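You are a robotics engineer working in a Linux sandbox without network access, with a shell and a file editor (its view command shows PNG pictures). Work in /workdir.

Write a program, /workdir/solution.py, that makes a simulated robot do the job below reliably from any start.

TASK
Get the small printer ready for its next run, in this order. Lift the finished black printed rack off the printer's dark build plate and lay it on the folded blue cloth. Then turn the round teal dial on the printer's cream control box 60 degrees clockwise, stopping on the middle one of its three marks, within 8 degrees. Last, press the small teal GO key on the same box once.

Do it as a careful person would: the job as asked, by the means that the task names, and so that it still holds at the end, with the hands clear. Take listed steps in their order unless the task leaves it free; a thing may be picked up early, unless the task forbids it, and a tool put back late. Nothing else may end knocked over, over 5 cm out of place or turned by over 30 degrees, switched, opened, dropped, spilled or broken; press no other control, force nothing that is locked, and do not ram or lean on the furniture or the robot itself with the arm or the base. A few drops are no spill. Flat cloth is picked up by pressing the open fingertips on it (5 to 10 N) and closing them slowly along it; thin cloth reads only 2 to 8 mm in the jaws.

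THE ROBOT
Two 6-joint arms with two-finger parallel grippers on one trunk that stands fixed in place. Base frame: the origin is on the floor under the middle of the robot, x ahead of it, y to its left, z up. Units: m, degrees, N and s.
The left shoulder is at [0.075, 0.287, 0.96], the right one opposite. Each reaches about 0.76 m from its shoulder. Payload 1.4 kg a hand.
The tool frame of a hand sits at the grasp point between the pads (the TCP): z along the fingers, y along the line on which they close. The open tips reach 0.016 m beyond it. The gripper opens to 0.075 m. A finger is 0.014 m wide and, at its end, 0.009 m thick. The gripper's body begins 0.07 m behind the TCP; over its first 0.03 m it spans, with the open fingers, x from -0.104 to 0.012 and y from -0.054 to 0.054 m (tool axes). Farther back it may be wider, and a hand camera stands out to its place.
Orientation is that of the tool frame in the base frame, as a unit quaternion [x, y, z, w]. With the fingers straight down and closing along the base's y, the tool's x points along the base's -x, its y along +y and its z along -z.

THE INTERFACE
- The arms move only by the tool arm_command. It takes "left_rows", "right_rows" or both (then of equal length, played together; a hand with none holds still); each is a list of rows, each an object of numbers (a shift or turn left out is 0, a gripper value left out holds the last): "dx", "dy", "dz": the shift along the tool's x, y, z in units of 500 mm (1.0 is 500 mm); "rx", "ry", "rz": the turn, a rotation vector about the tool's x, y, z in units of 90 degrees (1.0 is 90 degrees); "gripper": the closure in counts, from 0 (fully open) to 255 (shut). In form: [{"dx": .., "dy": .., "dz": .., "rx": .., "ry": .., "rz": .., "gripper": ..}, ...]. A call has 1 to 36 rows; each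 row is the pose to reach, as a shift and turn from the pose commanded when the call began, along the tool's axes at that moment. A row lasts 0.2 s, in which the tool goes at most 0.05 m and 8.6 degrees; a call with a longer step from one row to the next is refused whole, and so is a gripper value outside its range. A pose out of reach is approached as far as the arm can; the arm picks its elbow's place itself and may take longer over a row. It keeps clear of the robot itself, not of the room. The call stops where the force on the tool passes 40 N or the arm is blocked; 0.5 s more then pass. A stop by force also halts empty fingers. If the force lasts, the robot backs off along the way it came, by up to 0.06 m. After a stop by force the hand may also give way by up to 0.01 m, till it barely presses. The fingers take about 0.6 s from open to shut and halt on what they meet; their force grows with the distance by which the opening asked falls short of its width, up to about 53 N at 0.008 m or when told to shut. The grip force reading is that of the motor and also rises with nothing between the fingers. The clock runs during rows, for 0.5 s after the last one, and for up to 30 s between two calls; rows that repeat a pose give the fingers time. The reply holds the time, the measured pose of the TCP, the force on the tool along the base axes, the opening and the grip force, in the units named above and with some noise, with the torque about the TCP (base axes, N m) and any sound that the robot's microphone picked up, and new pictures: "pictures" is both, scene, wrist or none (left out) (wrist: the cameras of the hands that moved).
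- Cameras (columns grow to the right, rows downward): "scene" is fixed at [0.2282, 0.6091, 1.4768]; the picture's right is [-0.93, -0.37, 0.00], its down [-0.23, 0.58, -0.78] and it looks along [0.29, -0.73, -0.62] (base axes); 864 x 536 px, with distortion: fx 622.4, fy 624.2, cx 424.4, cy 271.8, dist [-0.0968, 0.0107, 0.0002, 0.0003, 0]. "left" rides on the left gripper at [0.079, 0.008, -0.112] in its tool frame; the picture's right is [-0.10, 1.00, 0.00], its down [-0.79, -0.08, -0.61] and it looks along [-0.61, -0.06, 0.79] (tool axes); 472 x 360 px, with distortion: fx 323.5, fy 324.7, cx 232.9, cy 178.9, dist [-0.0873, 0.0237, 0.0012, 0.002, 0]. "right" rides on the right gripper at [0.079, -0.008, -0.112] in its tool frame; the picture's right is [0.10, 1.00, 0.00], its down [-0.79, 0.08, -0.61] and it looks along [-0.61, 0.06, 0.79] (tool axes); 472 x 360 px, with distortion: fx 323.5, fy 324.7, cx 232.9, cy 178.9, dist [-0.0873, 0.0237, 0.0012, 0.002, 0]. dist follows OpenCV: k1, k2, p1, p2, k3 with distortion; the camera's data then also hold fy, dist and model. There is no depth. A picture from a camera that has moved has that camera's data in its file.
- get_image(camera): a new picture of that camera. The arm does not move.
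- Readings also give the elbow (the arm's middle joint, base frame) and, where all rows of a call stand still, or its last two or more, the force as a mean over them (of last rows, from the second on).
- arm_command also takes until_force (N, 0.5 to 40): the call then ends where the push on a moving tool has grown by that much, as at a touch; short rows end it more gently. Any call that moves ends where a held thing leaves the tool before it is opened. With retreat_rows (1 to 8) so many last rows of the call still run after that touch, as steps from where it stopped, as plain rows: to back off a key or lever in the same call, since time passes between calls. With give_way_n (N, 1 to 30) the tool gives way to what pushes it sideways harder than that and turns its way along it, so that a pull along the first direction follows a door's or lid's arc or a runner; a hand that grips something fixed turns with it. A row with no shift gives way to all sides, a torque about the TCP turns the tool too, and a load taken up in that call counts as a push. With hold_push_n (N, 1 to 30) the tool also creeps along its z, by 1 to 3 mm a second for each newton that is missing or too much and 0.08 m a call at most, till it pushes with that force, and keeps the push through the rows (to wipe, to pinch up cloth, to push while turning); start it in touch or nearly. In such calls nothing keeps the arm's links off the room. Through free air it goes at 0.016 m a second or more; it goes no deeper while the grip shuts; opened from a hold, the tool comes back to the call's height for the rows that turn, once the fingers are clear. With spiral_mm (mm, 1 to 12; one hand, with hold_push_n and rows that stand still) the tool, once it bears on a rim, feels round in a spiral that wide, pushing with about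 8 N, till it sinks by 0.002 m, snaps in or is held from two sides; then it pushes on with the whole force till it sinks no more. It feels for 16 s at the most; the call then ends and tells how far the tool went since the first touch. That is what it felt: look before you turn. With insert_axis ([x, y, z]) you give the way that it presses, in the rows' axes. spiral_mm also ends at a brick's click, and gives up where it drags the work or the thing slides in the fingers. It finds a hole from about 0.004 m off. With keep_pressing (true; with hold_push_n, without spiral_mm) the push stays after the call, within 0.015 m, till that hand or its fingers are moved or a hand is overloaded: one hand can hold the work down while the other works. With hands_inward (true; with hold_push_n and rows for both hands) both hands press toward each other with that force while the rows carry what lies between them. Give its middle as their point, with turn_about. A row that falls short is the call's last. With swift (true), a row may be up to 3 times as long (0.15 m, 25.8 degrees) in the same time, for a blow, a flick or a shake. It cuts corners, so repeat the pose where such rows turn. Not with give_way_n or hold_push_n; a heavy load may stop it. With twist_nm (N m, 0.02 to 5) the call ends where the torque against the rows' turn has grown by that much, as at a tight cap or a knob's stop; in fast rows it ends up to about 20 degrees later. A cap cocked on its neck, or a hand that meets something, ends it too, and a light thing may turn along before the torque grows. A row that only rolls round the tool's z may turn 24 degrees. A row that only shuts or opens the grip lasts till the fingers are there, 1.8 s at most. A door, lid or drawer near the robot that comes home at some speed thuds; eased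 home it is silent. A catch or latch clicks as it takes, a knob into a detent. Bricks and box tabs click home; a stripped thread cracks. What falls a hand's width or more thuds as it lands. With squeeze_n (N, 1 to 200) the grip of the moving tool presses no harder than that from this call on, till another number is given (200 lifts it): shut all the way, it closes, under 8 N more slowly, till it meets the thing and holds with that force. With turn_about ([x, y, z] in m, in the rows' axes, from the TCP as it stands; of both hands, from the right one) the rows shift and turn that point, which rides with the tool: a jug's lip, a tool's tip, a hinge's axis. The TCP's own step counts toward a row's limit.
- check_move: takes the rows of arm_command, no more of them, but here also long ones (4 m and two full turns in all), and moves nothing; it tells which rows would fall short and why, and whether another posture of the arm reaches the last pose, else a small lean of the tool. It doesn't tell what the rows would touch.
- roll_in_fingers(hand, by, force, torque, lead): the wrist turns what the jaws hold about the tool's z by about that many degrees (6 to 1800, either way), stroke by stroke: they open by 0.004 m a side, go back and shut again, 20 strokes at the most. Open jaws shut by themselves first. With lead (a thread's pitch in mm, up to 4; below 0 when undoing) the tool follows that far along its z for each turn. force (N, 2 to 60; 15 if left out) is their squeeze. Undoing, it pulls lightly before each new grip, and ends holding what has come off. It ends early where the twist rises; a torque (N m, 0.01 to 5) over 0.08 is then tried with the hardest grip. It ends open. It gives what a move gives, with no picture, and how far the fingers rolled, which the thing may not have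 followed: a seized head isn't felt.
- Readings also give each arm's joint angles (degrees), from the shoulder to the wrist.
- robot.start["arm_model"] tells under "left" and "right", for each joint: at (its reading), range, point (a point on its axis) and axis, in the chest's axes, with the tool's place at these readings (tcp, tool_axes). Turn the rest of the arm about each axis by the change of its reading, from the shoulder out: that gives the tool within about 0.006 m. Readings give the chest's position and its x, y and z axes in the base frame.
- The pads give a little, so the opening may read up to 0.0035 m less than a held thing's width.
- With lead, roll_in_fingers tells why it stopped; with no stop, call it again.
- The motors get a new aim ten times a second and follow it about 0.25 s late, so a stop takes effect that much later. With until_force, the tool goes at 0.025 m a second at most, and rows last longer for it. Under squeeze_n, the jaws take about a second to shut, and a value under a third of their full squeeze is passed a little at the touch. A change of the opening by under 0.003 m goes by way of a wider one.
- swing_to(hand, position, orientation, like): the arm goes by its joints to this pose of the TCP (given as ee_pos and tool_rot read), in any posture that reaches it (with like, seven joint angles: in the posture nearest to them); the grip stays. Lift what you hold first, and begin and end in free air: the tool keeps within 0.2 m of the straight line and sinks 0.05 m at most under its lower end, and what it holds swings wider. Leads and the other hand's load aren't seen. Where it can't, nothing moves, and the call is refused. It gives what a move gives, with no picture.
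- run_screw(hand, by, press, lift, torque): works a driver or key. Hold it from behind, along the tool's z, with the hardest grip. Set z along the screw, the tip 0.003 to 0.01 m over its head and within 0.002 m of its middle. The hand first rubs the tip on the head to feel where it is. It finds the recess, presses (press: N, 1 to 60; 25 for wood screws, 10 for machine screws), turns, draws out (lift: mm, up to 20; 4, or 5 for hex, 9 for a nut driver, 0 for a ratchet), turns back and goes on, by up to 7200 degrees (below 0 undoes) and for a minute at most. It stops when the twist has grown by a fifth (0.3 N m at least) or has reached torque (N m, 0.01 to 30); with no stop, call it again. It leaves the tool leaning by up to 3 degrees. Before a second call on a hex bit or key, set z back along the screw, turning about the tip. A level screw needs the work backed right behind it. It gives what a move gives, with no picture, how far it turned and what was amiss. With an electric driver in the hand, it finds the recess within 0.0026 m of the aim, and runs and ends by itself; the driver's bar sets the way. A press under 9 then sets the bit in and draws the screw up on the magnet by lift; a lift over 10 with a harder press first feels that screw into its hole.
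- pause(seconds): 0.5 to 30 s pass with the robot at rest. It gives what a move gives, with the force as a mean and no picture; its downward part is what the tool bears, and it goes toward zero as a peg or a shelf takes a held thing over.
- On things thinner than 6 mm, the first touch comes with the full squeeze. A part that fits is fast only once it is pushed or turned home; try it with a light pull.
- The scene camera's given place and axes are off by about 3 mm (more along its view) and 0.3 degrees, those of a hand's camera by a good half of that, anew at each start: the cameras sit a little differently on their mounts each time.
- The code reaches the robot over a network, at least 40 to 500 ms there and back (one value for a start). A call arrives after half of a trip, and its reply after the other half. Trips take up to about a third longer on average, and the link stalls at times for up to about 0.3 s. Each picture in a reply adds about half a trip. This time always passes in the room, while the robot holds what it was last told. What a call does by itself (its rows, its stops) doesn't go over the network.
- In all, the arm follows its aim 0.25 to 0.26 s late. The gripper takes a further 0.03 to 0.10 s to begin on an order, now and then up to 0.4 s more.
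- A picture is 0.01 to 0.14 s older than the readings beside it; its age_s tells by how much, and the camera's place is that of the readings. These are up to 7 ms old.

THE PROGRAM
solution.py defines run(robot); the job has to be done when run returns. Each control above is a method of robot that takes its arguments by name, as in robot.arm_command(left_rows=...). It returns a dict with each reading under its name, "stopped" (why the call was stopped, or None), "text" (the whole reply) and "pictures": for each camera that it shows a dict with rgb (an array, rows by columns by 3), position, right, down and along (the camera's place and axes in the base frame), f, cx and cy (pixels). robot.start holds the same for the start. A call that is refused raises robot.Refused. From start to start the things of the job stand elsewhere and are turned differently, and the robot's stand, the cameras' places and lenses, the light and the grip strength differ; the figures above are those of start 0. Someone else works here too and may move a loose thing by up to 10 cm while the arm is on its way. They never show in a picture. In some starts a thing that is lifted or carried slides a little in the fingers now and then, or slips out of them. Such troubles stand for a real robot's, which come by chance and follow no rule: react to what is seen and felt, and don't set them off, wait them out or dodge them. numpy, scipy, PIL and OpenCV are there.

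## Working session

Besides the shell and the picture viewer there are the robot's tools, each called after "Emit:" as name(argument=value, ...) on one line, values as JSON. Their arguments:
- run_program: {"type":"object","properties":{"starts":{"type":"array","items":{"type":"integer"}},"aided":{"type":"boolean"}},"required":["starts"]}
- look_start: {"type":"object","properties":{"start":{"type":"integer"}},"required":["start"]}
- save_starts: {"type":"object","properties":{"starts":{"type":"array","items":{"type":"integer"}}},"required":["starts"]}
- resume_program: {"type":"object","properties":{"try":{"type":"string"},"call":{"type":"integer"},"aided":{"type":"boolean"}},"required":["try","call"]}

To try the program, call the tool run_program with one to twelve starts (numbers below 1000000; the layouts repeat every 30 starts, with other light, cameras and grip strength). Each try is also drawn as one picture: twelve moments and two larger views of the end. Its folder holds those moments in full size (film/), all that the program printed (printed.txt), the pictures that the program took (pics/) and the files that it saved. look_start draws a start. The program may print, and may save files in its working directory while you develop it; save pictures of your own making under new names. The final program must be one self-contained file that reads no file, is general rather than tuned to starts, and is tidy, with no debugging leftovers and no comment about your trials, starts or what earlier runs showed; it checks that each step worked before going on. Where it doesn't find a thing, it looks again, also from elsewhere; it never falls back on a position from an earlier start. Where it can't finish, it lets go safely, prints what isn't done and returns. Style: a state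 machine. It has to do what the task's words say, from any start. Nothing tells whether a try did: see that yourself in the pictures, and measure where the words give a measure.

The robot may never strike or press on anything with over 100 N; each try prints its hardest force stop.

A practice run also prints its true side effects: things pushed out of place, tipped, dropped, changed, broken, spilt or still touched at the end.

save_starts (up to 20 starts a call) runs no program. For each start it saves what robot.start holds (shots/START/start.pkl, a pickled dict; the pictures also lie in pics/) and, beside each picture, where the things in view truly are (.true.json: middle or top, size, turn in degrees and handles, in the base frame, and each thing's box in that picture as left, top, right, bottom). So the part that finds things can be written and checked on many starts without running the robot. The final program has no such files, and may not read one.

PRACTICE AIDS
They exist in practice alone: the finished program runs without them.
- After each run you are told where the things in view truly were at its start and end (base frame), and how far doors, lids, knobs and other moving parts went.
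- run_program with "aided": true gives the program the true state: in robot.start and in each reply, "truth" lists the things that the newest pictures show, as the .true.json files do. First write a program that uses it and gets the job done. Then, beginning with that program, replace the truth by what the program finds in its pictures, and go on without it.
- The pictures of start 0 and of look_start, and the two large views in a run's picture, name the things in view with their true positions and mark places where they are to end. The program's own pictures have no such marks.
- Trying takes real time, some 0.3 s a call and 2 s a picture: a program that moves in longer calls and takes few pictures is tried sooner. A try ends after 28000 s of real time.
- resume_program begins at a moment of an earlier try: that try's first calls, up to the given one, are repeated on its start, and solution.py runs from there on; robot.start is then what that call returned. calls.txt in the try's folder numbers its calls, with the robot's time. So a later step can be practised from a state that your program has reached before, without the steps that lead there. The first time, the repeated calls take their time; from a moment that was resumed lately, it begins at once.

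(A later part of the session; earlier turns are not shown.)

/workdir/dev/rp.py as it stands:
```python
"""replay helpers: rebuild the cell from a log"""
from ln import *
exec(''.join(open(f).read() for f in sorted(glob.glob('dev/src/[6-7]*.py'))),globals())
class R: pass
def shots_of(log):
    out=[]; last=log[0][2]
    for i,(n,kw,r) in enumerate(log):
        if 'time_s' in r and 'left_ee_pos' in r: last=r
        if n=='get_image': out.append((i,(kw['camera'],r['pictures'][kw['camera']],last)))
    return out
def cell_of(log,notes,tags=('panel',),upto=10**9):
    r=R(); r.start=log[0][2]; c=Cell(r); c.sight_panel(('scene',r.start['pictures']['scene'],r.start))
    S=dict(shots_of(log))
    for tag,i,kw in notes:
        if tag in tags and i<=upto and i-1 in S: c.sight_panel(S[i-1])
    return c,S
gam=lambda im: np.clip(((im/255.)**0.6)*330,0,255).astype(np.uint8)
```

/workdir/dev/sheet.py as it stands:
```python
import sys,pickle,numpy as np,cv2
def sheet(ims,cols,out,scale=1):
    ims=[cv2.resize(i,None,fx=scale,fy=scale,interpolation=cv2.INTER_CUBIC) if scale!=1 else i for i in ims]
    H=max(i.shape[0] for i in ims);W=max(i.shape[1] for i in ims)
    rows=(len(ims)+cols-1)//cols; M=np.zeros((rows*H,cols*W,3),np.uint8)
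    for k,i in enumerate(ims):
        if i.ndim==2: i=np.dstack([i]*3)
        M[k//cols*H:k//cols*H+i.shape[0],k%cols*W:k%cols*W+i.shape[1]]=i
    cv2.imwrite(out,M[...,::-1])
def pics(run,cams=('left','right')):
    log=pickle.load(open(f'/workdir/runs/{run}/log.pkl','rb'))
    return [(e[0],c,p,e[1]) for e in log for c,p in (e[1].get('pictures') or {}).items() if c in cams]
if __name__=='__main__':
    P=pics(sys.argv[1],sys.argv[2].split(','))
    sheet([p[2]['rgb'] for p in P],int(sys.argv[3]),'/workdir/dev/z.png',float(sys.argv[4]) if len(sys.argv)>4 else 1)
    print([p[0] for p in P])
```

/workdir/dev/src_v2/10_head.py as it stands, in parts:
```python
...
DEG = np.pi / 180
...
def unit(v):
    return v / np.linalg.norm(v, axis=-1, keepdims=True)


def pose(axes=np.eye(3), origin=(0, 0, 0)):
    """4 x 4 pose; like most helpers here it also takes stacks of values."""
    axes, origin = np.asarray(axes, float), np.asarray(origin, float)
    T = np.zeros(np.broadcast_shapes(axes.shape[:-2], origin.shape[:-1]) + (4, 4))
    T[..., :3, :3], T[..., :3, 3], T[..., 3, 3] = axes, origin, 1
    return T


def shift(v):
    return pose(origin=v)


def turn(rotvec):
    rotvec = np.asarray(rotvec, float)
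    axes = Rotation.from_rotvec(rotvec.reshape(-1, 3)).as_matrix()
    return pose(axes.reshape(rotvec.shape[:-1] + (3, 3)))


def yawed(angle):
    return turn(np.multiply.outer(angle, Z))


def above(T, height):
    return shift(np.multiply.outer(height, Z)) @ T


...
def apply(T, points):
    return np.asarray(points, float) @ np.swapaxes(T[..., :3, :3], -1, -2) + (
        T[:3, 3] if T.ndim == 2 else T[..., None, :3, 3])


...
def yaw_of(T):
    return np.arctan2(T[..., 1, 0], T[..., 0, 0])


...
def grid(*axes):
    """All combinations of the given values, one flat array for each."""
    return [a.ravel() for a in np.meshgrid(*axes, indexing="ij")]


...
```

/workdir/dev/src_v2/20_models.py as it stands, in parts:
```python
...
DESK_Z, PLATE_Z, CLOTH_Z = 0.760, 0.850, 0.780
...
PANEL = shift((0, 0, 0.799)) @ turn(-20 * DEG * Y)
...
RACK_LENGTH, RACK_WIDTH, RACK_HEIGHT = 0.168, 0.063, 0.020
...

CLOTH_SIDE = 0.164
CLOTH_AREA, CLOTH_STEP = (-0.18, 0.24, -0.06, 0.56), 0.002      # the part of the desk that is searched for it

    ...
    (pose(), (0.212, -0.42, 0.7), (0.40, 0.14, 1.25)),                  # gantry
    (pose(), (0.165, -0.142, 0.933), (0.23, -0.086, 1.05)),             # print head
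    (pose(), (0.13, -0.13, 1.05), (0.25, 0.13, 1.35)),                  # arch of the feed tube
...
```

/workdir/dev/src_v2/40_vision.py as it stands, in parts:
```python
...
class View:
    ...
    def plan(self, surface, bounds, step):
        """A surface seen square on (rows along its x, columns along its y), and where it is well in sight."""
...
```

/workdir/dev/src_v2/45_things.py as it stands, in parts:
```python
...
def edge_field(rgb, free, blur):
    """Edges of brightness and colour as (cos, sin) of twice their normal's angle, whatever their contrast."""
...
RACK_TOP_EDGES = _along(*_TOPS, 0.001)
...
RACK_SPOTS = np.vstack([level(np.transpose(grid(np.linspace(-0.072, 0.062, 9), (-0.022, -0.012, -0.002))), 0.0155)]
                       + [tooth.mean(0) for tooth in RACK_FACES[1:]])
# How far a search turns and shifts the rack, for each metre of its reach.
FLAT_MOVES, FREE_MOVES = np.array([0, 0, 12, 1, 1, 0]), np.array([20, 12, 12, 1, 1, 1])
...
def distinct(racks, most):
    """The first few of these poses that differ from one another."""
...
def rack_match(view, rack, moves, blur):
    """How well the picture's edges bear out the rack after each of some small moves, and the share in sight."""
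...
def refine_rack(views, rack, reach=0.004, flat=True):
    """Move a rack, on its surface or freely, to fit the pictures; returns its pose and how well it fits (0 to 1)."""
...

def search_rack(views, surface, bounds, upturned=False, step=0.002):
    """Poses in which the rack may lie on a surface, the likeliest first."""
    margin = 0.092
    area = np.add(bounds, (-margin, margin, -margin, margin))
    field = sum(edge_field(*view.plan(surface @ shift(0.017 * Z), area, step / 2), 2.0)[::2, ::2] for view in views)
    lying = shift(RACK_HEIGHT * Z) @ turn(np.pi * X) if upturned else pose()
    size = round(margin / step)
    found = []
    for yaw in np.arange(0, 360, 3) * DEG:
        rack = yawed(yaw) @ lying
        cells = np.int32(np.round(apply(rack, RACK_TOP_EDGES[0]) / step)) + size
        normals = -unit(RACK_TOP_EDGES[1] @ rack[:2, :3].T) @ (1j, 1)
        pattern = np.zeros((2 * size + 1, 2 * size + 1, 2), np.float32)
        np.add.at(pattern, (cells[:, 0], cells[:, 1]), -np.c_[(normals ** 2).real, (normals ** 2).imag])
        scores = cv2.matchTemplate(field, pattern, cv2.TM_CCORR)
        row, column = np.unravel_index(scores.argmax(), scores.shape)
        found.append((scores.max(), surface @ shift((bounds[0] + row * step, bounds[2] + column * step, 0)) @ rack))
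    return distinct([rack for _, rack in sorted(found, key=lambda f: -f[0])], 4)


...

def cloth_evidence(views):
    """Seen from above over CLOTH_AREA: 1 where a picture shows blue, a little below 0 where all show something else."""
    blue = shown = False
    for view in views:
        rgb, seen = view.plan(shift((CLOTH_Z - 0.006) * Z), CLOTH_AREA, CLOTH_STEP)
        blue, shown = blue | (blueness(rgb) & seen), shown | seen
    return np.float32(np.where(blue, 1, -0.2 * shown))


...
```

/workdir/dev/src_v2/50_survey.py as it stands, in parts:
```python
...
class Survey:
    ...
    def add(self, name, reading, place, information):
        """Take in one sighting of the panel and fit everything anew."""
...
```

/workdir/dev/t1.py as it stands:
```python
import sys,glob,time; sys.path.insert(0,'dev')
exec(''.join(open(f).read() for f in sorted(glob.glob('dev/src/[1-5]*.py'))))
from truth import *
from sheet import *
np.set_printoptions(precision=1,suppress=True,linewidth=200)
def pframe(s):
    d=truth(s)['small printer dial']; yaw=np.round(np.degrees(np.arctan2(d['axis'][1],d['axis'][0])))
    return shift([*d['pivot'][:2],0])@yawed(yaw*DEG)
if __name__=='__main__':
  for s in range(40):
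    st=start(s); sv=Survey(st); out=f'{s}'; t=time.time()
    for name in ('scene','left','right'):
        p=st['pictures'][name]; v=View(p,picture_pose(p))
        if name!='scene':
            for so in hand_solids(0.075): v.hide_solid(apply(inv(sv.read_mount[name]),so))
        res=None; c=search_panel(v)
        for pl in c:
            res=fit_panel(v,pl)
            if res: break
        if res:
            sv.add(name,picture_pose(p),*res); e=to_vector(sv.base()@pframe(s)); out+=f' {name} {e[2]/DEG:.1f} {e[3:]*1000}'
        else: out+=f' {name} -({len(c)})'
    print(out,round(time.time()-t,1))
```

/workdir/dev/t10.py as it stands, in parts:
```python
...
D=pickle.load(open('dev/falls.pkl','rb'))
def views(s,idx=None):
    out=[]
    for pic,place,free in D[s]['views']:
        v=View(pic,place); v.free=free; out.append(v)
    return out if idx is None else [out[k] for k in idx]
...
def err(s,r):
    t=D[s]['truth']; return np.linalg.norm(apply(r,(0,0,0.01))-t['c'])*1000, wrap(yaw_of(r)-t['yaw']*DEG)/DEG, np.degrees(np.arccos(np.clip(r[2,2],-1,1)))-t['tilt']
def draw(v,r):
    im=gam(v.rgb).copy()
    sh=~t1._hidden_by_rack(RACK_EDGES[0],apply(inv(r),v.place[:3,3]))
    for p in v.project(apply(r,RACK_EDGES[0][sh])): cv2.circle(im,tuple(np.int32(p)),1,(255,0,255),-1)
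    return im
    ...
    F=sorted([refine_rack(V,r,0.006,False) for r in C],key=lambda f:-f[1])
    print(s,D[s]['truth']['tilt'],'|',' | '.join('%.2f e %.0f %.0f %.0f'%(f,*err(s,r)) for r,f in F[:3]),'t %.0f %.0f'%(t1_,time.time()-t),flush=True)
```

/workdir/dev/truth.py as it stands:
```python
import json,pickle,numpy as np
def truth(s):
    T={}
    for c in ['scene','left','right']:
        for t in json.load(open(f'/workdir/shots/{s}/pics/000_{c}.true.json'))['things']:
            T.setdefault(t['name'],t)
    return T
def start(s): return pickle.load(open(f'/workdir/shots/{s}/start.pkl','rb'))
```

View /workdir/dev/z.png

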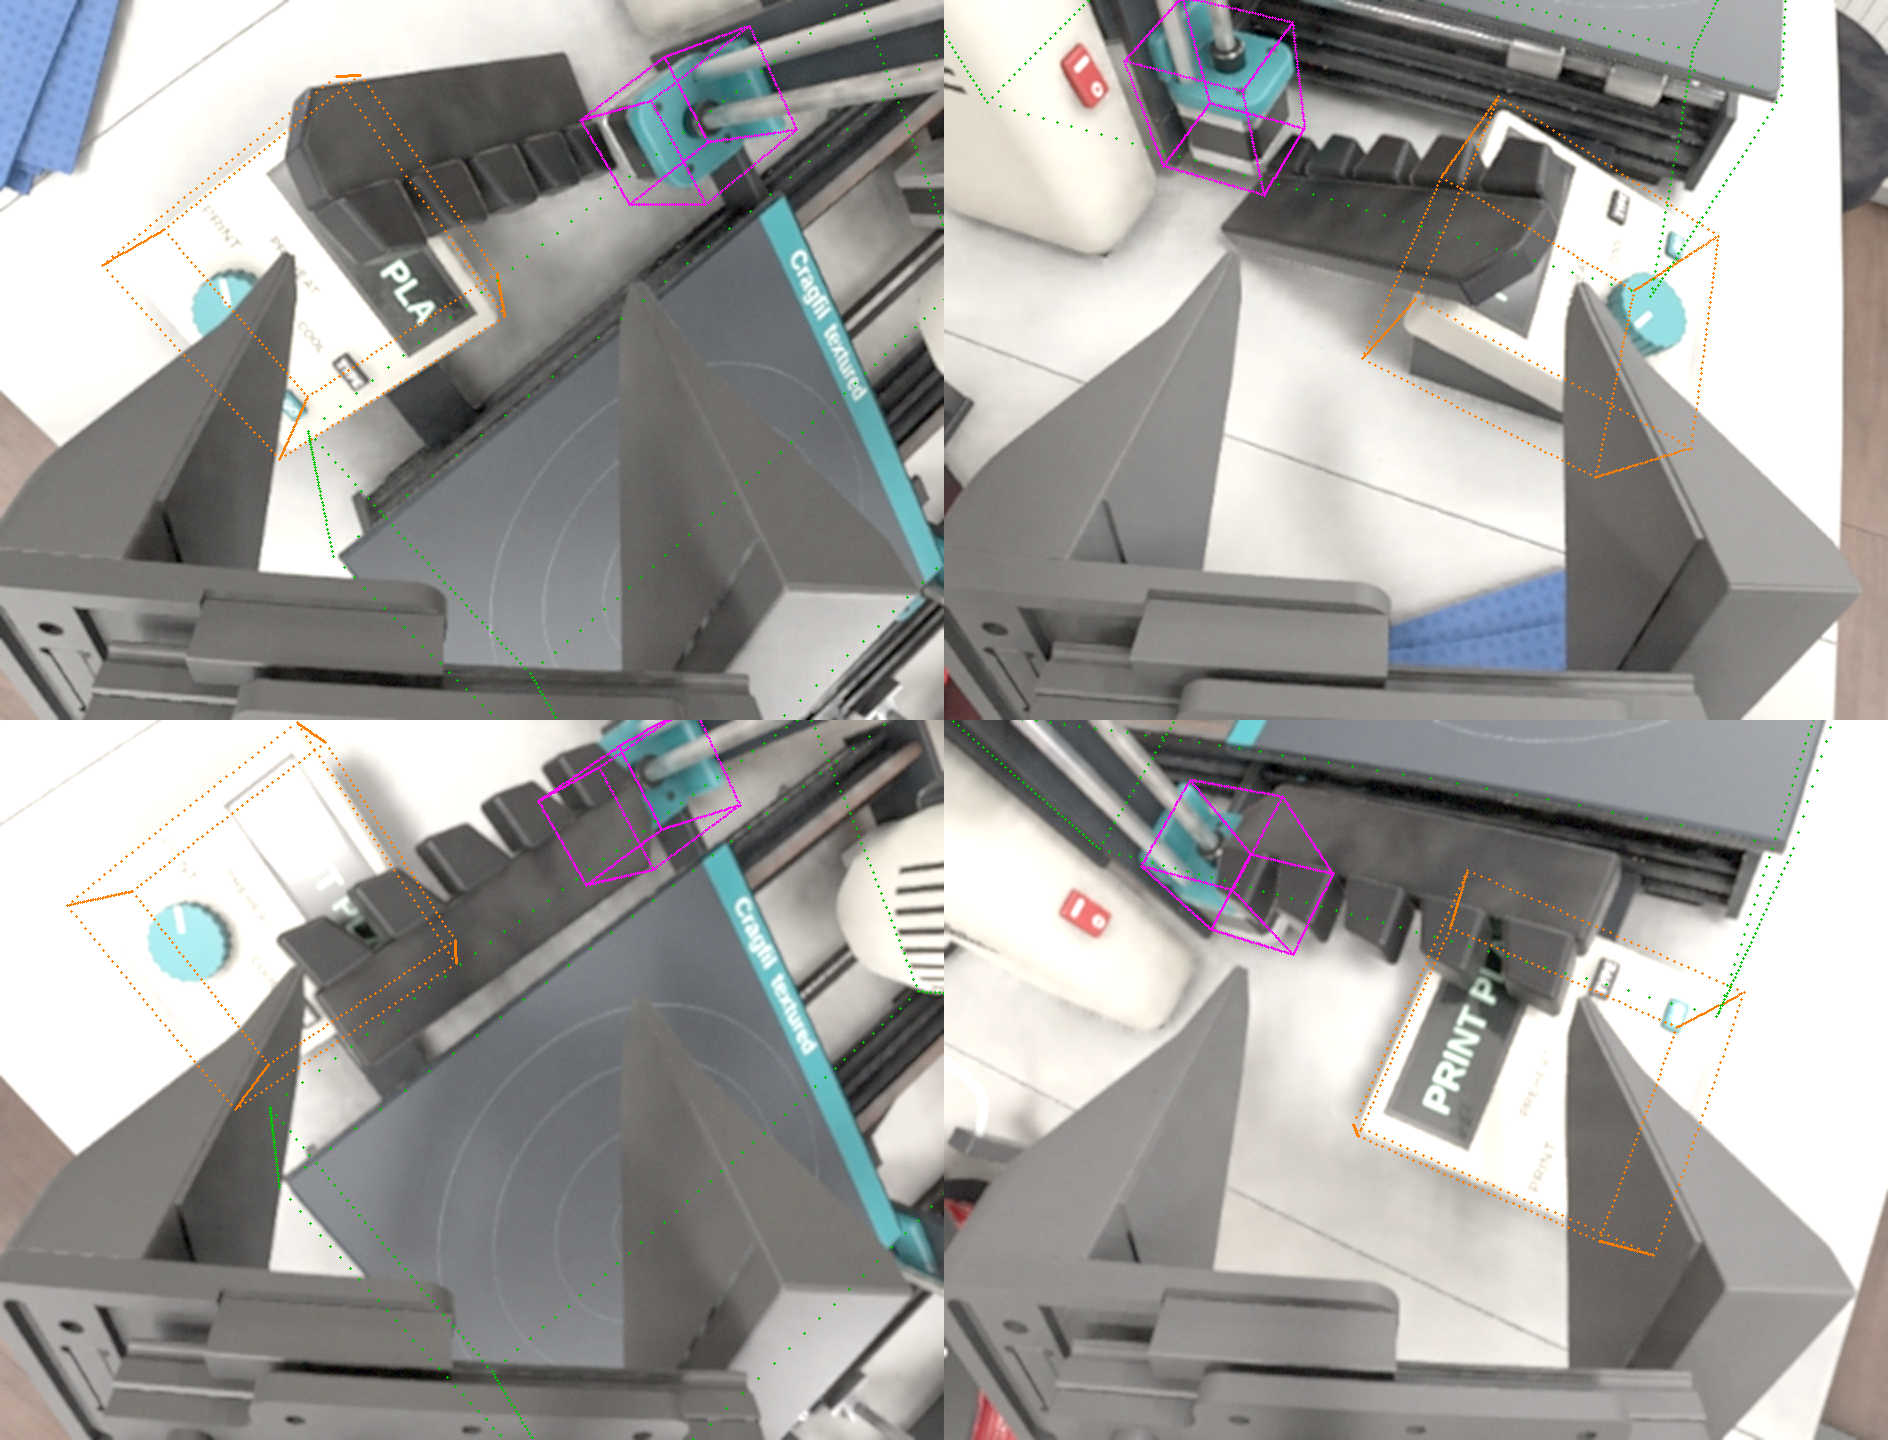

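```bash
cd /workdir && cat > dev/drop.py <<'EOF'
"""my own rough model of the measured geometry: what becomes of a rack that is let go somewhere"""
import sys; sys.path.insert(0,'dev')
from t1 import *
import mujoco
def box(name,F,lo,hi):
    lo,hi=np.array(lo),np.array(hi); c=apply(F,(lo+hi)/2); q=Rotation.from_matrix(F[:3,:3]).as_quat()[[3,0,1,2]]
    return f'<geom name="{name}" type="box" pos="{" ".join(map(str,c))}" quat="{" ".join(map(str,q))}" size="{" ".join(map(str,(hi-lo)/2))}"/>'
def model(mu,cloth=None):
    I=pose(); G=[box('desk',I,(-0.112,-1,0.72),(0.7,1,0.76)),box('slab',PANEL,(-0.032,-0.066,-0.025),(0.087,0.042,-0.001)),
      box('stand',I,(0.0,-0.045,0.76),(0.07,0.025,0.785)),box('bracket',I,(0.025,-0.11,0.76),(0.055,-0.04,0.775)),
      box('bed',I,(-0.029,-0.347,0.83),(0.211,-0.093,0.85)),box('frame',I,(-0.05,-0.33,0.76),(0.4,-0.11,0.81)),
      box('motor',I,(0.19,-0.085,0.76),(0.25,-0.035,0.825)),box('rods',I,(0.212,-0.07,0.8),(0.25,-0.04,1.1)),box('psu',I,(0.235,-0.03,0.76),(0.4,0.06,0.95)),
      box('spool',I,(0.17,0.15,0.76),(0.3,0.35,0.85)),
      box('go',PANEL,(-0.0165,-0.055,-0.002),(-0.0075,-0.041,0.0012)),box('type',PANEL,(0.0155,-0.0585,-0.002),(0.0245,-0.0415,0.0012))]
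    c=apply(PANEL,(0,0,0.005)); q=Rotation.from_matrix(PANEL[:3,:3]).as_quat()[[3,0,1,2]]
    G.append(f'<geom name="dial" type="cylinder" pos="{" ".join(map(str,c))}" quat="{" ".join(map(str,q))}" size="0.0164 0.005"/>')
    if cloth is not None: G.append(box('cloth',cloth,(-0.082,-0.082,-0.02),(0.082,0.082,0)))
    R=[box('r',I,(-0.083,-0.0315,0),(0.082,0.006,0.0155))]+[box(f't{k}',I,(-0.081+0.034*k,0.006,0),(-0.059+0.034*k,0.030,0.019)) for k in range(5)]
    xml=f'''<mujoco><option timestep="0.002" cone="elliptic" impratio="5"/><default><geom friction="{mu} 0.005 0.0001" density="500" solref="0.008 1"/></default>
    <worldbody>{"".join(G)}<body name="rack"><freejoint/>{"".join(R)}</body></worldbody></mujoco>'''
    return mujoco.MjModel.from_xml_string(xml)
def drop(m,T,v=(0,0,0),w=(0,0,0)):
    d=mujoco.MjData(m); d.qpos[:3]=T[:3,3]; d.qpos[3:]=Rotation.from_matrix(T[:3,:3]).as_quat()[[3,0,1,2]]; d.qvel[:3]=v; d.qvel[3:]=w
    keys={m.geom(n).id for n in('go','type')}; hit=False
    for k in range(120):
        mujoco.mj_step(m,d,5)
        if d.ncon and not hit: hit=bool(keys&set(d.contact.geom[:d.ncon].ravel().tolist()))
        if d.qpos[2]<0.68 or (k>25 and abs(d.qvel).max()<0.005): break
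    return pose(Rotation.from_quat(d.qpos[[4,5,6,3]]).as_matrix(),d.qpos[:3]),hit
def kind(E,hit):
    if E[2,3]<0.7: return 'F'
    if hit: return 'K'
    tilt=np.degrees(np.arccos(np.clip(E[2,2],-1,1))); roll=abs(np.degrees(np.arcsin(E[2,1])))
    if tilt>140: return 'U'
    if tilt>50: return 'S'
    if tilt<5: return '.'
    return 'l' if roll<15 else 'r'
if __name__=='__main__':
    obs=[((104,-89,876),135,0,'floor'),((104,-73,874),-9,0,'(92,-65,848) 17 t25'),((106,-53,877),-2,0,'(108,-52,836) -2 t1'),((106,-27,878),159,0,'(117,-3,816) 160 t32'),((66,18,864),39,0,'(31,13,828) 46 t11'),((105,35,873),-1,0,'(129,62,792) 4 t90'),((104,50,876),-1,0,'(108,110,769) 14 t174')]
    for mu in (0.2,0.3,0.45,0.7):
        m=model(mu); print('mu',mu)
        for p,yaw,_,o in obs:
            E,hit=drop(m,shift((np.array(p)+(3,0,3))/1000)@yawed(yaw*DEG)); c=apply(E,(0,0,0.01))*1000
            print(f'   ({c[0]:.0f},{c[1]:.0f},{c[2]:.0f}) {yaw_of(E)/DEG:.0f} t{np.degrees(np.arccos(E[2,2])):.0f} {kind(E,hit)}   seen {o}')
EOF
time python dev/drop.py
```

```text
mu 0.2
   (155,-22,805) -144 t25 l   seen floor
   (116,-41,817) 13 t34 l   seen (92,-65,848) 17 t25
   (119,-53,815) -0 t34 l   seen (108,-52,836) -2 t1
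   (109,-27,837) 159 t1 .   seen (117,-3,816) 160 t32
   (23,22,826) 41 t15 l   seen (31,13,828) 46 t11
   (158,38,804) -0 t25 l   seen (129,62,792) 4 t90
   (112,81,770) -20 t0 .   seen (108,110,769) 14 t174
mu 0.3
   (103,-66,851) 161 t20 r   seen floor
   (107,-65,849) -5 t22 r   seen (92,-65,848) 17 t25
   (119,-53,815) -0 t34 l   seen (108,-52,836) -2 t1
   (109,-27,837) 159 t1 .   seen (117,-3,816) 160 t32
   (64,18,834) 41 t11 l   seen (31,13,828) 46 t11
   (142,37,807) -0 t28 l   seen (129,62,792) 4 t90
   (102,70,770) -15 t0 .   seen (108,110,769) 14 t174
mu 0.45
   (107,-85,858) 138 t18 l   seen floor
   (108,-70,851) -7 t24 r   seen (92,-65,848) 17 t25
   (108,-53,820) -1 t39 l   seen (108,-52,836) -2 t1
   (109,-27,837) 159 t1 .   seen (117,-3,816) 160 t32
   (66,18,835) 40 t11 l   seen (31,13,828) 46 t11
   (112,38,818) -5 t37 l   seen (129,62,792) 4 t90
   (98,68,790) -12 t51 S   seen (108,110,769) 14 t174
mu 0.7
   (107,-86,858) 137 t18 l   seen floor
   (107,-70,851) -8 t24 r   seen (92,-65,848) 17 t25
   (107,-53,820) -2 t40 l   seen (108,-52,836) -2 t1
   (109,-27,837) 159 t1 .   seen (117,-3,816) 160 t32
   (67,18,835) 40 t11 l   seen (31,13,828) 46 t11
   (112,41,818) -9 t37 l   seen (129,62,792) 4 t90
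   (91,66,791) -7 t60 S   seen (108,110,769) 14 t174
real	0m3.399s
user	0m2.510s
sys	0m0.336s
```

```bash
cd /workdir && cat > dev/drop2.py <<'EOF'
from drop import *
from collections import Counter
Ms=[]
for mu,damp in ((0.2,0.5),(0.3,0.35),(0.25,1),(0.35,0.5)):
    m=model(mu); m.geom_solref[:]=(0.006,damp); Ms.append(m)
rng=np.random.default_rng(0)
ys=np.arange(-0.11,0.101,0.006)
def line(x,zf,yaw):
    s=''
    for m in Ms:
        for y in ys:
            T=shift((x+rng.normal()*0.003,y,zf(y)+abs(rng.normal())*0.002))@yawed((yaw+rng.normal()*2)*DEG)@turn(rng.normal(size=3)*DEG)
            s+=kind(*drop(m,T,(0,0.08,0),rng.normal(size=3)*0.3))
        s+=' '
    c=Counter(s); n=len(Ms)*len(ys)
    return s+' '+' '.join(f'{k}{100*c[k]/n:3.0f}' for k in 'FKUSr')
high=lambda y:0.88
low=lambda y:np.interp(y,(-0.055,-0.035),(0.858,0.84))
if __name__=='__main__':
  for name,zf in (('high',high),('low ',low)):
    for x in (0.095,0.11,0.125):
        for yaw in (-45,-25,0,25,180):
            if name=='low ' and abs(yaw) in (45,25): zz=lambda y:0.858
            else: zz=zf
            print(name,f'{x:.3f} {yaw:4d}',line(x,zz,yaw),flush=True)
EOF
time python dev/drop2.py
```

```text
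high 0.095  -45 ..llKllllllKKrr........UUUUUUU...... ..llrKKKlKrlrlr.....SUUUUUUUUU...... ..lllKKKlllKlr........SUUUUUU....... ..rrrKlKlKlllr.........UUUUUUU......  F  0 K 10 U 20 S  1 r  8
high 0.095  -25 ..llllKKKFKllllll..l..l.SUUUU....... .l.rllFlKKllllllllrlUll.SUUUU....... ..llllKKKKKKlllllllrl...SUUUU....... ..rrrlKlKKKllllllllllllUUUUUU.......  F  1 K 11 U 13 S  2 r  4
high 0.095    0 ..lrlllllllllllllllllllllUUUUU...... ..SUSrrlSlll.llllllUlllUUUUUU....... ..SSrrlllllllllllllllllllUSUSU...... .SSSrrlllllllllllllllll.lUUUUU......  F  0 K  0 U 15 S  7 r  5
high 0.095   25 ...llllllllllllllll.l.l...USUSU..... .SS.S.lllrlllllrllllll.r.lUUUUU..... ....lllllllllllllllllll....U.U.U.... ..rllllllllllllllllllllrrlSSUUUU....  F  0 K  0 U 10 S  5 r  4
high 0.095  180 ..Slllllllllllllll.llll.UUUUU....... ..SSSrrllllllllllll.SlUUUUUUU....... rSSrlrrlllllllllllllllll.UUUU....... ..SrrrrllllllllllrllllllUUUUU.......  F  0 K  0 U 15 S  6 r  8
high 0.110  -45 ..llllllllllll........UUUU.......... r.rrrllKKlllll.lS....UUUUUUU........ ...rrrlllllllrl.......SUUUU......... ..lrlllllllllrlrr.U..SSUUUU.........  F  0 K  1 U 14 S  3 r  8
high 0.110  -25 ...lllllK.lK.l.l..r..llUUUSU........ .l.lllll.lllllllr.rllSUSUUUU........ .......llKlK..llrlrlll...UUU........ ..rlrrrlKlKll.llllll.l..UUUU........  F  0 K  4 U 11 S  2 r  6
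high 0.110    0 .lrrrrlll....l.l.llllll.lUUU.U...... ..rSlrl.l..l.ll.llllllllU.UUUU...... ...rrrr..ll..lll.llllllll..US....... r..rrrr........llllllllU.lUUU.......  F  0 K  0 U 10 S  1 r 10
high 0.110   25 ..SSSllr.llllll.ll..l.......SUU..... ..SS.UUllllllllllrll.lrll.UUS.US.... ...rSSUrrlllllllllllllll..ll.U...... ...SrrSrrlllllrlllrlrllll.llSSU.....  F  0 K  0 U  7 S 10 r  9
high 0.110  180 .lr..ll.l..l.llllllllllllSUUU....... .Srrrrl...Fl.l.lllllllll.UUUU....... .rSrrrl..ll..lllllllllllUUUUU....... ..Srrr...l...llllllllllllSUUU.......  F  1 K  0 U 10 S  3 r  8
high 0.125  -45 ..lllllllll.l.....S...SUU........... .lllllllll.l.........UUU............ ..llllllllllll......UU.............. ..llllllllllr.......U..S............  F  0 K  0 U  6 S  2 r  1
high 0.125  -25 ....l...Fl........UUU...U.U......... ..................SUlU..SU.......... .......l..l.......UUrll..U.......... .rrr...r........l..lUlSS............  F  1 K  0 U  8 S  3 r  3
high 0.125    0 ..r.............lllllll.ll.......... ...Srrr.......l.llllllllSlUU........ ..r.rr..........lllllllll........... ..rrrrr.........lllllllll.SS........  F  0 K  0 U  1 S  3 r  8
high 0.125   25 ....lFF.F.F.llllllll...l.ll.l...S... ..r.lFl.FFrll.lSllllS.lllSllll.U.U.U ...r.SSlS.l.lllllllllllllllll....... ..rrrl.KlllllllllllllllllllllS.....U  F  5 K  1 U  3 S  6 r  4
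high 0.125  180 ..............ll.llllllll..U........ ..S.rFrl.......ll.lllll...UU........ .rrr.r...........llllll.lUU......... ..rrrrr.......lllllllllllU.U........  F  1 K  0 U  5 S  1 r  8
low  0.095  -45 ..KlKKlllllll...........UUUUUS...... ..rrrrKlKKlll..l.......UUUUUUU...... ..KllKKKKKlll.rl........SUUUU....... ..rrrrrllKllllll......SSUSUUUU......  F  0 K  9 U 15 S  3 r  7
low  0.095  -25 ...lllllKKKKKlllllll..l..UUUU....... ...lrlllKlllllrlllllllllUUUUU......S ...llllllKKKKllllllllll..USSU....... ..rrrrlrKKKlKlllllllllll.UUUU.......  F  0 K 10 U 10 S  2 r  5
low  0.095    0 ...lrlllFllllllllllllllllSSUU....... ...rrrllllllllllllllllll..UUUU...... ...SrrrllllllllllllllllllUSSU....... ...rrrrllllllllllllllllllSUSU.......  F  1 K  0 U  7 S  5 r  8
low  0.095   25 ...Sllllllllllllllll.ll....UUUU..... ..lSrlllllllllllllrlllll.llU.UUU.... ....lllllllllllll.llllrll..UUUU..... ...SrrlllllllllllllllllllllUSUU.....  F  0 K  0 U 10 S  3 r  3
low  0.095  180 ..SlrlllllllllllllllllllU.UUU....... ..SrrrllllllllllllllllllUUU.S....... ..SlrrrllllllllllllllllllUUUU....... ..SrrrrllllllllllllllllllUUSUU......  F  0 K  0 U 10 S  4 r  8
low  0.110  -45 ..llllllllKKlll.......USUUU......... ..rrlllllllllrr...U.U.UUUUU......... ...llrlllllllrr........USUUU........ ...rrllllllllllr.r....UUUUU.........  F  0 K  1 U 14 S  1 r  8
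low  0.110  -25 ..llllllllllllllll..lll.UUUU........ ..lllrlrl...lll.llllll..UUUU........ ...l.l.rllKlllrlllllr..l.UUU........ ..rrrrrrlll.llllllllllr.SUUU........  F  0 K  1 U 10 S  1 r  8
low  0.110    0 .....llll.ll..ll.lllllllll.S........ ...rrrrl.ll..l.l.lllllll...S........ ..rlrr..l.l...l..lllllllll.SS....... ...rrrr.l.......llllllllll.U........  F  0 K  0 U  1 S  3 r  8
low  0.110   25 ...SSrrSrlllllllllllllll...S........ ...SSSlllllllrllllrllllrlll.lUUUS... ...rSrSrrlllllllllllllllll....US.... ...SSUSUrrllllllllllllllllll.S.UU...  F  0 K  0 U  6 S 10 r  8
low  0.110  180 ..S.l.l.........llllllll..UU........ ..SSrrrl.l.l....lllllllll.UUU....... ..Srrr..l....l..lllllllll.UUU....... ..rrrrr.l..ll....llllllllUUU........  F  0 K  0 U  8 S  3 r  8
low  0.125  -45 ..lll.lllllll...U....S..S........... ..llllllllll.......U..S.UU.......... ..llllllllllll......U............... ...lllllllllll...........U..........  F  0 K  0 U  4 S  2 r  0
low  0.125  -25 ....................U............... ...l...r.l.........UUU...UU......... ...r................rl...S.......... ...r..rll.........UUUlSl............  F  0 K  0 U  6 S  1 r  3
low  0.125    0 ................lllllllll........... ...rrr...........llllllllllU........ ...r.rl.........llllllllll.......... ...rrrr..........llllllllll.........  F  0 K  0 U  1 S  0 r  6
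low  0.125   25 ..l...r....l.lll.lllllllll.........U ...SlFFFF.l..lS...rllllllll.ll.US..U .......rr.lllllllllllllllllllll....U ....rlllllrllllllllllllllllll.l....U  F  3 K  0 U  3 S  2 r  4
low  0.125  180 ...r...l........llllllll...U........ ..rr..r...l.....llllllllllU......... ..rrrrr..........lllllllll.......... ..rrrrrF.........lllllllllU.........  F  1 K  0 U  2 S  0 r 10
real	2m1.404s
user	1m50.504s
sys	0m0.416s
```

```bash
cd /workdir && cat > dev/t12.py <<'EOF'
from t10 import *
from functools import cache
UPTURN = shift(RACK_HEIGHT * Z) @ turn(np.pi * X)
MARGIN=0.092
@cache
def patterns(step, upturned):
    size = round(MARGIN / step); out=[]
    for yaw in np.arange(0, 360, round(1500*step)) * DEG:
        rack = yawed(yaw) @ (UPTURN if upturned else pose())
        normals = -unit(RACK_TOP_EDGES[1] @ rack[:2, :3].T) @ (1j, 1)
        pattern = np.zeros((2 * size + 1, 2 * size + 1, 3), np.float32)
        cells = np.int32(np.round(apply(rack, RACK_TOP_EDGES[0]) / step)) + size
        np.add.at(pattern[...,:2], (cells[:, 0], cells[:, 1]), -np.c_[(normals ** 2).real, (normals ** 2).imag]/len(cells))
        cells = np.int32(np.round(apply(rack, RACK_SPOTS) / step)) + size
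        pattern[cells[:,0],cells[:,1],2]=WD/len(cells)
        out.append((rack,pattern))
    return out
WD=0.5
def scan(views, surface, bounds, step, upturned=False):
    area = np.add(bounds, (-MARGIN, MARGIN, -MARGIN, MARGIN)); field=0
    for view in views:
        rgb,seen=view.plan(surface @ shift(0.017 * Z), area, step / 2)
        light=np.clip(rgb.max(-1)/view.white*4-1.4,0,1)*seen
        field=field+np.dstack([edge_field(rgb,seen,BL),-np.float32(light)])[::2,::2]
    found=[]
    for rack,pattern in patterns(step,upturned):
        scores = cv2.matchTemplate(field, pattern, cv2.TM_CCORR)
        row, column = np.unravel_index(scores.argmax(), scores.shape)
        found.append((scores[row,column]/len(views), row, column, rack))
    return [(s,surface @ shift((bounds[0] + row * step, bounds[2] + column * step, 0)) @ rack) for s,row,column,rack in sorted(found,key=lambda f:-f[0])[:2]]
BL=1.5
def fallen(views,near):
    tilts=[(a,b) for a in np.arange(-36,37,9) for b in np.arange(-36,37,9) if np.hypot(a,b)<38]
    found=[]
    for a,b in tilts:
        for z in np.arange(0.745,0.865,0.008):
            found+=scan(views,shift((near[0],near[1],z))@turn(np.array([a,b,0])*DEG),(-0.06,0.06,-0.06,0.06),0.004)
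    return sorted(found,key=lambda f:-f[0])
if __name__=='__main__':
  for s in [int(a) for a in sys.argv[2:]]:
    V=views(s,[int(k) for k in sys.argv[1]]); t=time.time(); near=D[s]['hint'][:3,3] if D[s]['hint'] is not None else (0.11,0.03)
    F=fallen(V,near); t1_=time.time()-t
    R_=distinct([r for _,r in F[:300]],6); sc={id(r):f for f,r in F}
    print(s,D[s]['truth']['tilt'],'|',' | '.join('%.2f e %.0f %.0f %.0f'%(sc[id(r)],*err(s,r)) for r in R_),'t %.0f'%t1_,flush=True)
EOF
export OMP_NUM_THREADS=1 OPENBLAS_NUM_THREADS=1; (timeout 550 python dev/t12.py 0123 20 8 10 > /tmp/a.txt &  timeout 550 python dev/t12.py 0123 29 23 > /tmp/b.txt; wait); cat /tmp/a.txt /tmp/b.txt
```

```text
20 25 | 0.46 e 5 0 -12 | 0.44 e 8 0 -7 | 0.43 e 5 -1 2 | 0.39 e 6 -2 3 | 0.37 e 8 -2 11 | 0.35 e 3 -1 -5 t 233
8 32 | 0.29 e 3 -4 5 | 0.27 e 90 -166 -23 | 0.26 e 81 -171 -19 | 0.26 e 19 -6 0 | 0.25 e 93 -164 -12 | 0.23 e 90 -166 -14 t 177
29 1 | 0.40 e 3 2 8 | 0.39 e 11 8 8 | 0.36 e 2 2 8 | 0.35 e 35 9 12 | 0.34 e 3 -5 12 | 0.34 e 29 -178 -1 t 234
23 11 | 0.52 e 3 2 -2 | 0.49 e 7 -4 2 | 0.48 e 12 1 9 | 0.48 e 7 2 2 | 0.43 e 3 -3 9 | 0.42 e 9 2 -11 t 179
```

```bash
cd /workdir && python - <<'EOF'
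import re
p='dev/src/45_things.py'; s=open(p).read()
a=s.index('def search_rack('); b=s.index('def cloth_evidence(')
new='''def _rack_pattern(way, step):
    """The edge field of the rack's top as seen from above."""
    size = round(RACK_REACH / step)
    cells = np.int32(np.round(apply(way, RACK_TOP_EDGES[0]) / step)) + size
    doubled = (unit(RACK_TOP_EDGES[1] @ way[:2, :3].T) @ (1j, 1)) ** 2
    pattern = np.zeros((2 * size + 1, 2 * size + 1, 2), np.float32)
    np.add.at(pattern, (cells[:, 0], cells[:, 1]), -np.c_[doubled.real, doubled.imag])
    return pattern


def search_rack(views, surfaces, bounds, ways=ALL_ROUND, step=0.002):
    """Poses in which the rack may lie on one of these surfaces, turned one of these ways; the likeliest first."""
    area = np.add(bounds, np.array([-1, 1, -1, 1]) * RACK_REACH)
    patterns, found = [_rack_pattern(way, step) for way in ways], []
    for surface in surfaces:
        field = sum(edge_field(*view.plan(surface @ shift(0.017 * Z), area, step / 2), 2.0)[::2, ::2] for view in views)
        for way, pattern in zip(ways, patterns):
            _, score, _, (column, row) = cv2.minMaxLoc(cv2.matchTemplate(field, pattern, cv2.TM_CCORR))
            found.append((score, surface @ shift((bounds[0] + row * step, bounds[2] + column * step, 0)) @ way))
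    return distinct([rack for _, rack in sorted(found, key=lambda f: -f[0])], 4)


def search_fallen_rack(views, held):
    """Poses in which the rack may lean on something, near the pose in which it was last held."""
    lean_x, lean_y, z = grid(*[np.arange(-36, 37, 12) * DEG] * 2, np.arange(DESK_Z - 0.01, PLATE_Z + 0.01, 0.01))
    surfaces = shift(held[:3, 3] * (1, 1, 0) + np.outer(z, Z)) @ turn(np.c_[lean_x, lean_y, 0 * z])
    ways = yawed(yaw_of(held) + np.arange(-42, 43, 6) * DEG)
    return search_rack(views, surfaces[np.hypot(lean_x, lean_y) < 40 * DEG], (-0.06, 0.06, -0.07, 0.07),
                       np.vstack([ways, ways @ UPTURN]), 0.004)


'''
s=s[:a]+new+s[b:]
s=s.replace('''# How far a search turns''','''RACK_REACH = 0.092      # no part of it lies farther from its middle
ALL_ROUND = yawed(np.arange(0, 360, 3) * DEG)
# How far a search turns''')
open(p,'w').write(s)
p='dev/src/20_models.py'; s=open(p).read()
s=s.replace('''
CLOTH_SIDE = 0.164''','''UPTURN = shift(RACK_HEIGHT * Z) @ turn(np.pi * X)       # lays it on its back in the same place

CLOTH_SIDE = 0.164''')
s=s.replace('''    (pose(), (0.165, -0.142''','''    (pose(), (0.19, -0.087, 0.7), (0.25, -0.033, 0.826)),               # motor at its foot
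    (pose(), (0.165, -0.142''')
open(p,'w').write(s)
EOF
cat > dev/t12.py <<'EOF'
from t10 import *
if __name__=='__main__':
  for a in sys.argv[1:]:
    s,idx=a.split(':'); s=int(s)
    V=views(s,[int(k) for k in idx]); t=time.time(); near=D[s]['hint'] if D[s]['hint'] is not None else shift((0.11,0.02,0.88))@yawed(10*DEG)
    C=search_fallen_rack(V,near); t1_=time.time()-t
    F=[refine_rack(V,r,0.005,False) for r in C]
    print(a,D[s]['truth']['tilt'],'|',' | '.join('%.0f %.0f %.0f > %.2f e %.0f %.0f %.0f'%(*err(s,r0),f,*err(s,r)) for r0,(r,f) in zip(C,F)),'t %.0f %.0f'%(t1_,time.time()-t),flush=True)
EOF
export OMP_NUM_THREADS=1 OPENBLAS_NUM_THREADS=1; (timeout 570 python dev/t12.py 20:023 8:023 10:023 22:456 30:023 > /tmp/a.txt &  timeout 570 python dev/t12.py 29:023 23:023 12:023 18:467 14:023 > /tmp/b.txt; wait); cat /tmp/a.txt /tmp/b.txt
```

```text
20:023 25 | 4 2 -1 > 0.71 e 3 -0 1 | 8 -3 -8 > 0.71 e 3 -0 1 | 15 0 11 > 0.71 e 3 -0 1 | 12 3 -13 > 0.71 e 3 -1 1 t 48 61
8:023 32 | 67 -0 -5 > 0.44 e 56 -6 -6 | 25 -6 110 > 0.25 e 35 2 98 | 63 -0 121 > 0.36 e 71 0 118 | 95 23 112 > 0.36 e 100 20 128 t 47 58
10:023 9 | 12 -3 8 > 0.61 e 5 1 2 | 4 2 3 > 0.60 e 5 0 3 | 9 -3 8 > 0.59 e 2 1 4 | 28 -3 154 > 0.34 e 23 0 153 t 47 59
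22:456 26 | 26 1 1 > 0.34 e 30 0 -0 | 47 1 116 > 0.12 e 45 1 106 | 35 -1 120 > 0.24 e 36 0 128 | 60 1 127 > 0.16 e 56 0 131 t 46 58
30:023 90 | 23 0 66 > 0.23 e 22 3 51 | 19 -0 54 > 0.25 e 24 0 43 | 30 1 -78 > 0.26 e 20 -0 -78 | 26 -0 -54 > 0.26 e 20 -0 -78 t 40 45
29:023 1 | 6 -0 11 > 0.61 e 3 1 1 | 6 -0 11 > 0.61 e 4 1 1 | 28 -0 179 > 0.31 e 27 -0 172 | 50 -0 155 > 0.30 e 46 0 154 t 49 63
23:023 11 | 5 -0 1 > 0.79 e 1 0 -2 | 4 -1 -11 > 0.82 e 1 -0 2 | 7 -1 6 > 0.80 e 1 0 -2 | 5 1 16 > 0.82 e 1 -0 2 t 51 66
12:023 174 | 24 -2 -11 > 0.35 e 25 -1 -18 | 9 3 -6 > 0.87 e 3 1 2 | 27 -3 6 > 0.32 e 28 -1 -1 | 10 3 -6 > 0.86 e 3 1 1 t 49 62
18:467 26 | 23 -4 12 > 0.19 e 25 -1 21 | 33 -4 116 > 0.10 e 33 -0 113 | 22 4 10 > 0.19 e 23 0 18 | 32 2 12 > 0.15 e 26 -4 20 t 48 60
14:023 0 | 2 -1 0 > 0.74 e 4 -1 5 | 11 -1 12 > 0.74 e 4 -1 5 | 26 -1 180 > 0.45 e 23 0 168 | 13 -1 12 > 0.74 e 4 -0 5 t 34 39
```

```bash
cd /workdir && cat > dev/t13.py <<'EOF'
from t10 import *
def true_pose(s):
    t=D[s]['truth']; yaw=t['yaw']*DEG; sg=1 if np.cos(yaw)>0 else -1
    return shift(t['c'])@yawed(yaw)@turn(sg*t['tilt']*DEG*Y)@shift(-0.01*Z)
if __name__=='__main__':
  out=[]
  for s,idx in ((8,[0,2,3]),(22,[4,5,6]),(18,[4,6,7])):
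    V=views(s,idx); r,f=refine_rack(V,true_pose(s),0.003,False); print(s,'%.2f'%f,np.round(err(s,r)),['%.2f/%.2f'%(rack_match(v,r,pose()[None],1)[0][0],rack_match(v,r,pose()[None],1)[1]) for v in V])
    out+=[draw(v,r) for v in V]
  sheet(out,3,'dev/z.png')
EOF
python dev/t13.py
```

```text
8 0.60 [ 2. -0.  3.] ['0.63/1.00', '0.58/1.00', '0.59/1.00']
22 0.78 [ 2.  1. -0.] ['0.77/0.98', '0.77/1.00', '0.79/1.00']
18 0.66 [5. 1. 1.] ['0.38/0.69', '0.71/0.96', '0.67/1.00']
```

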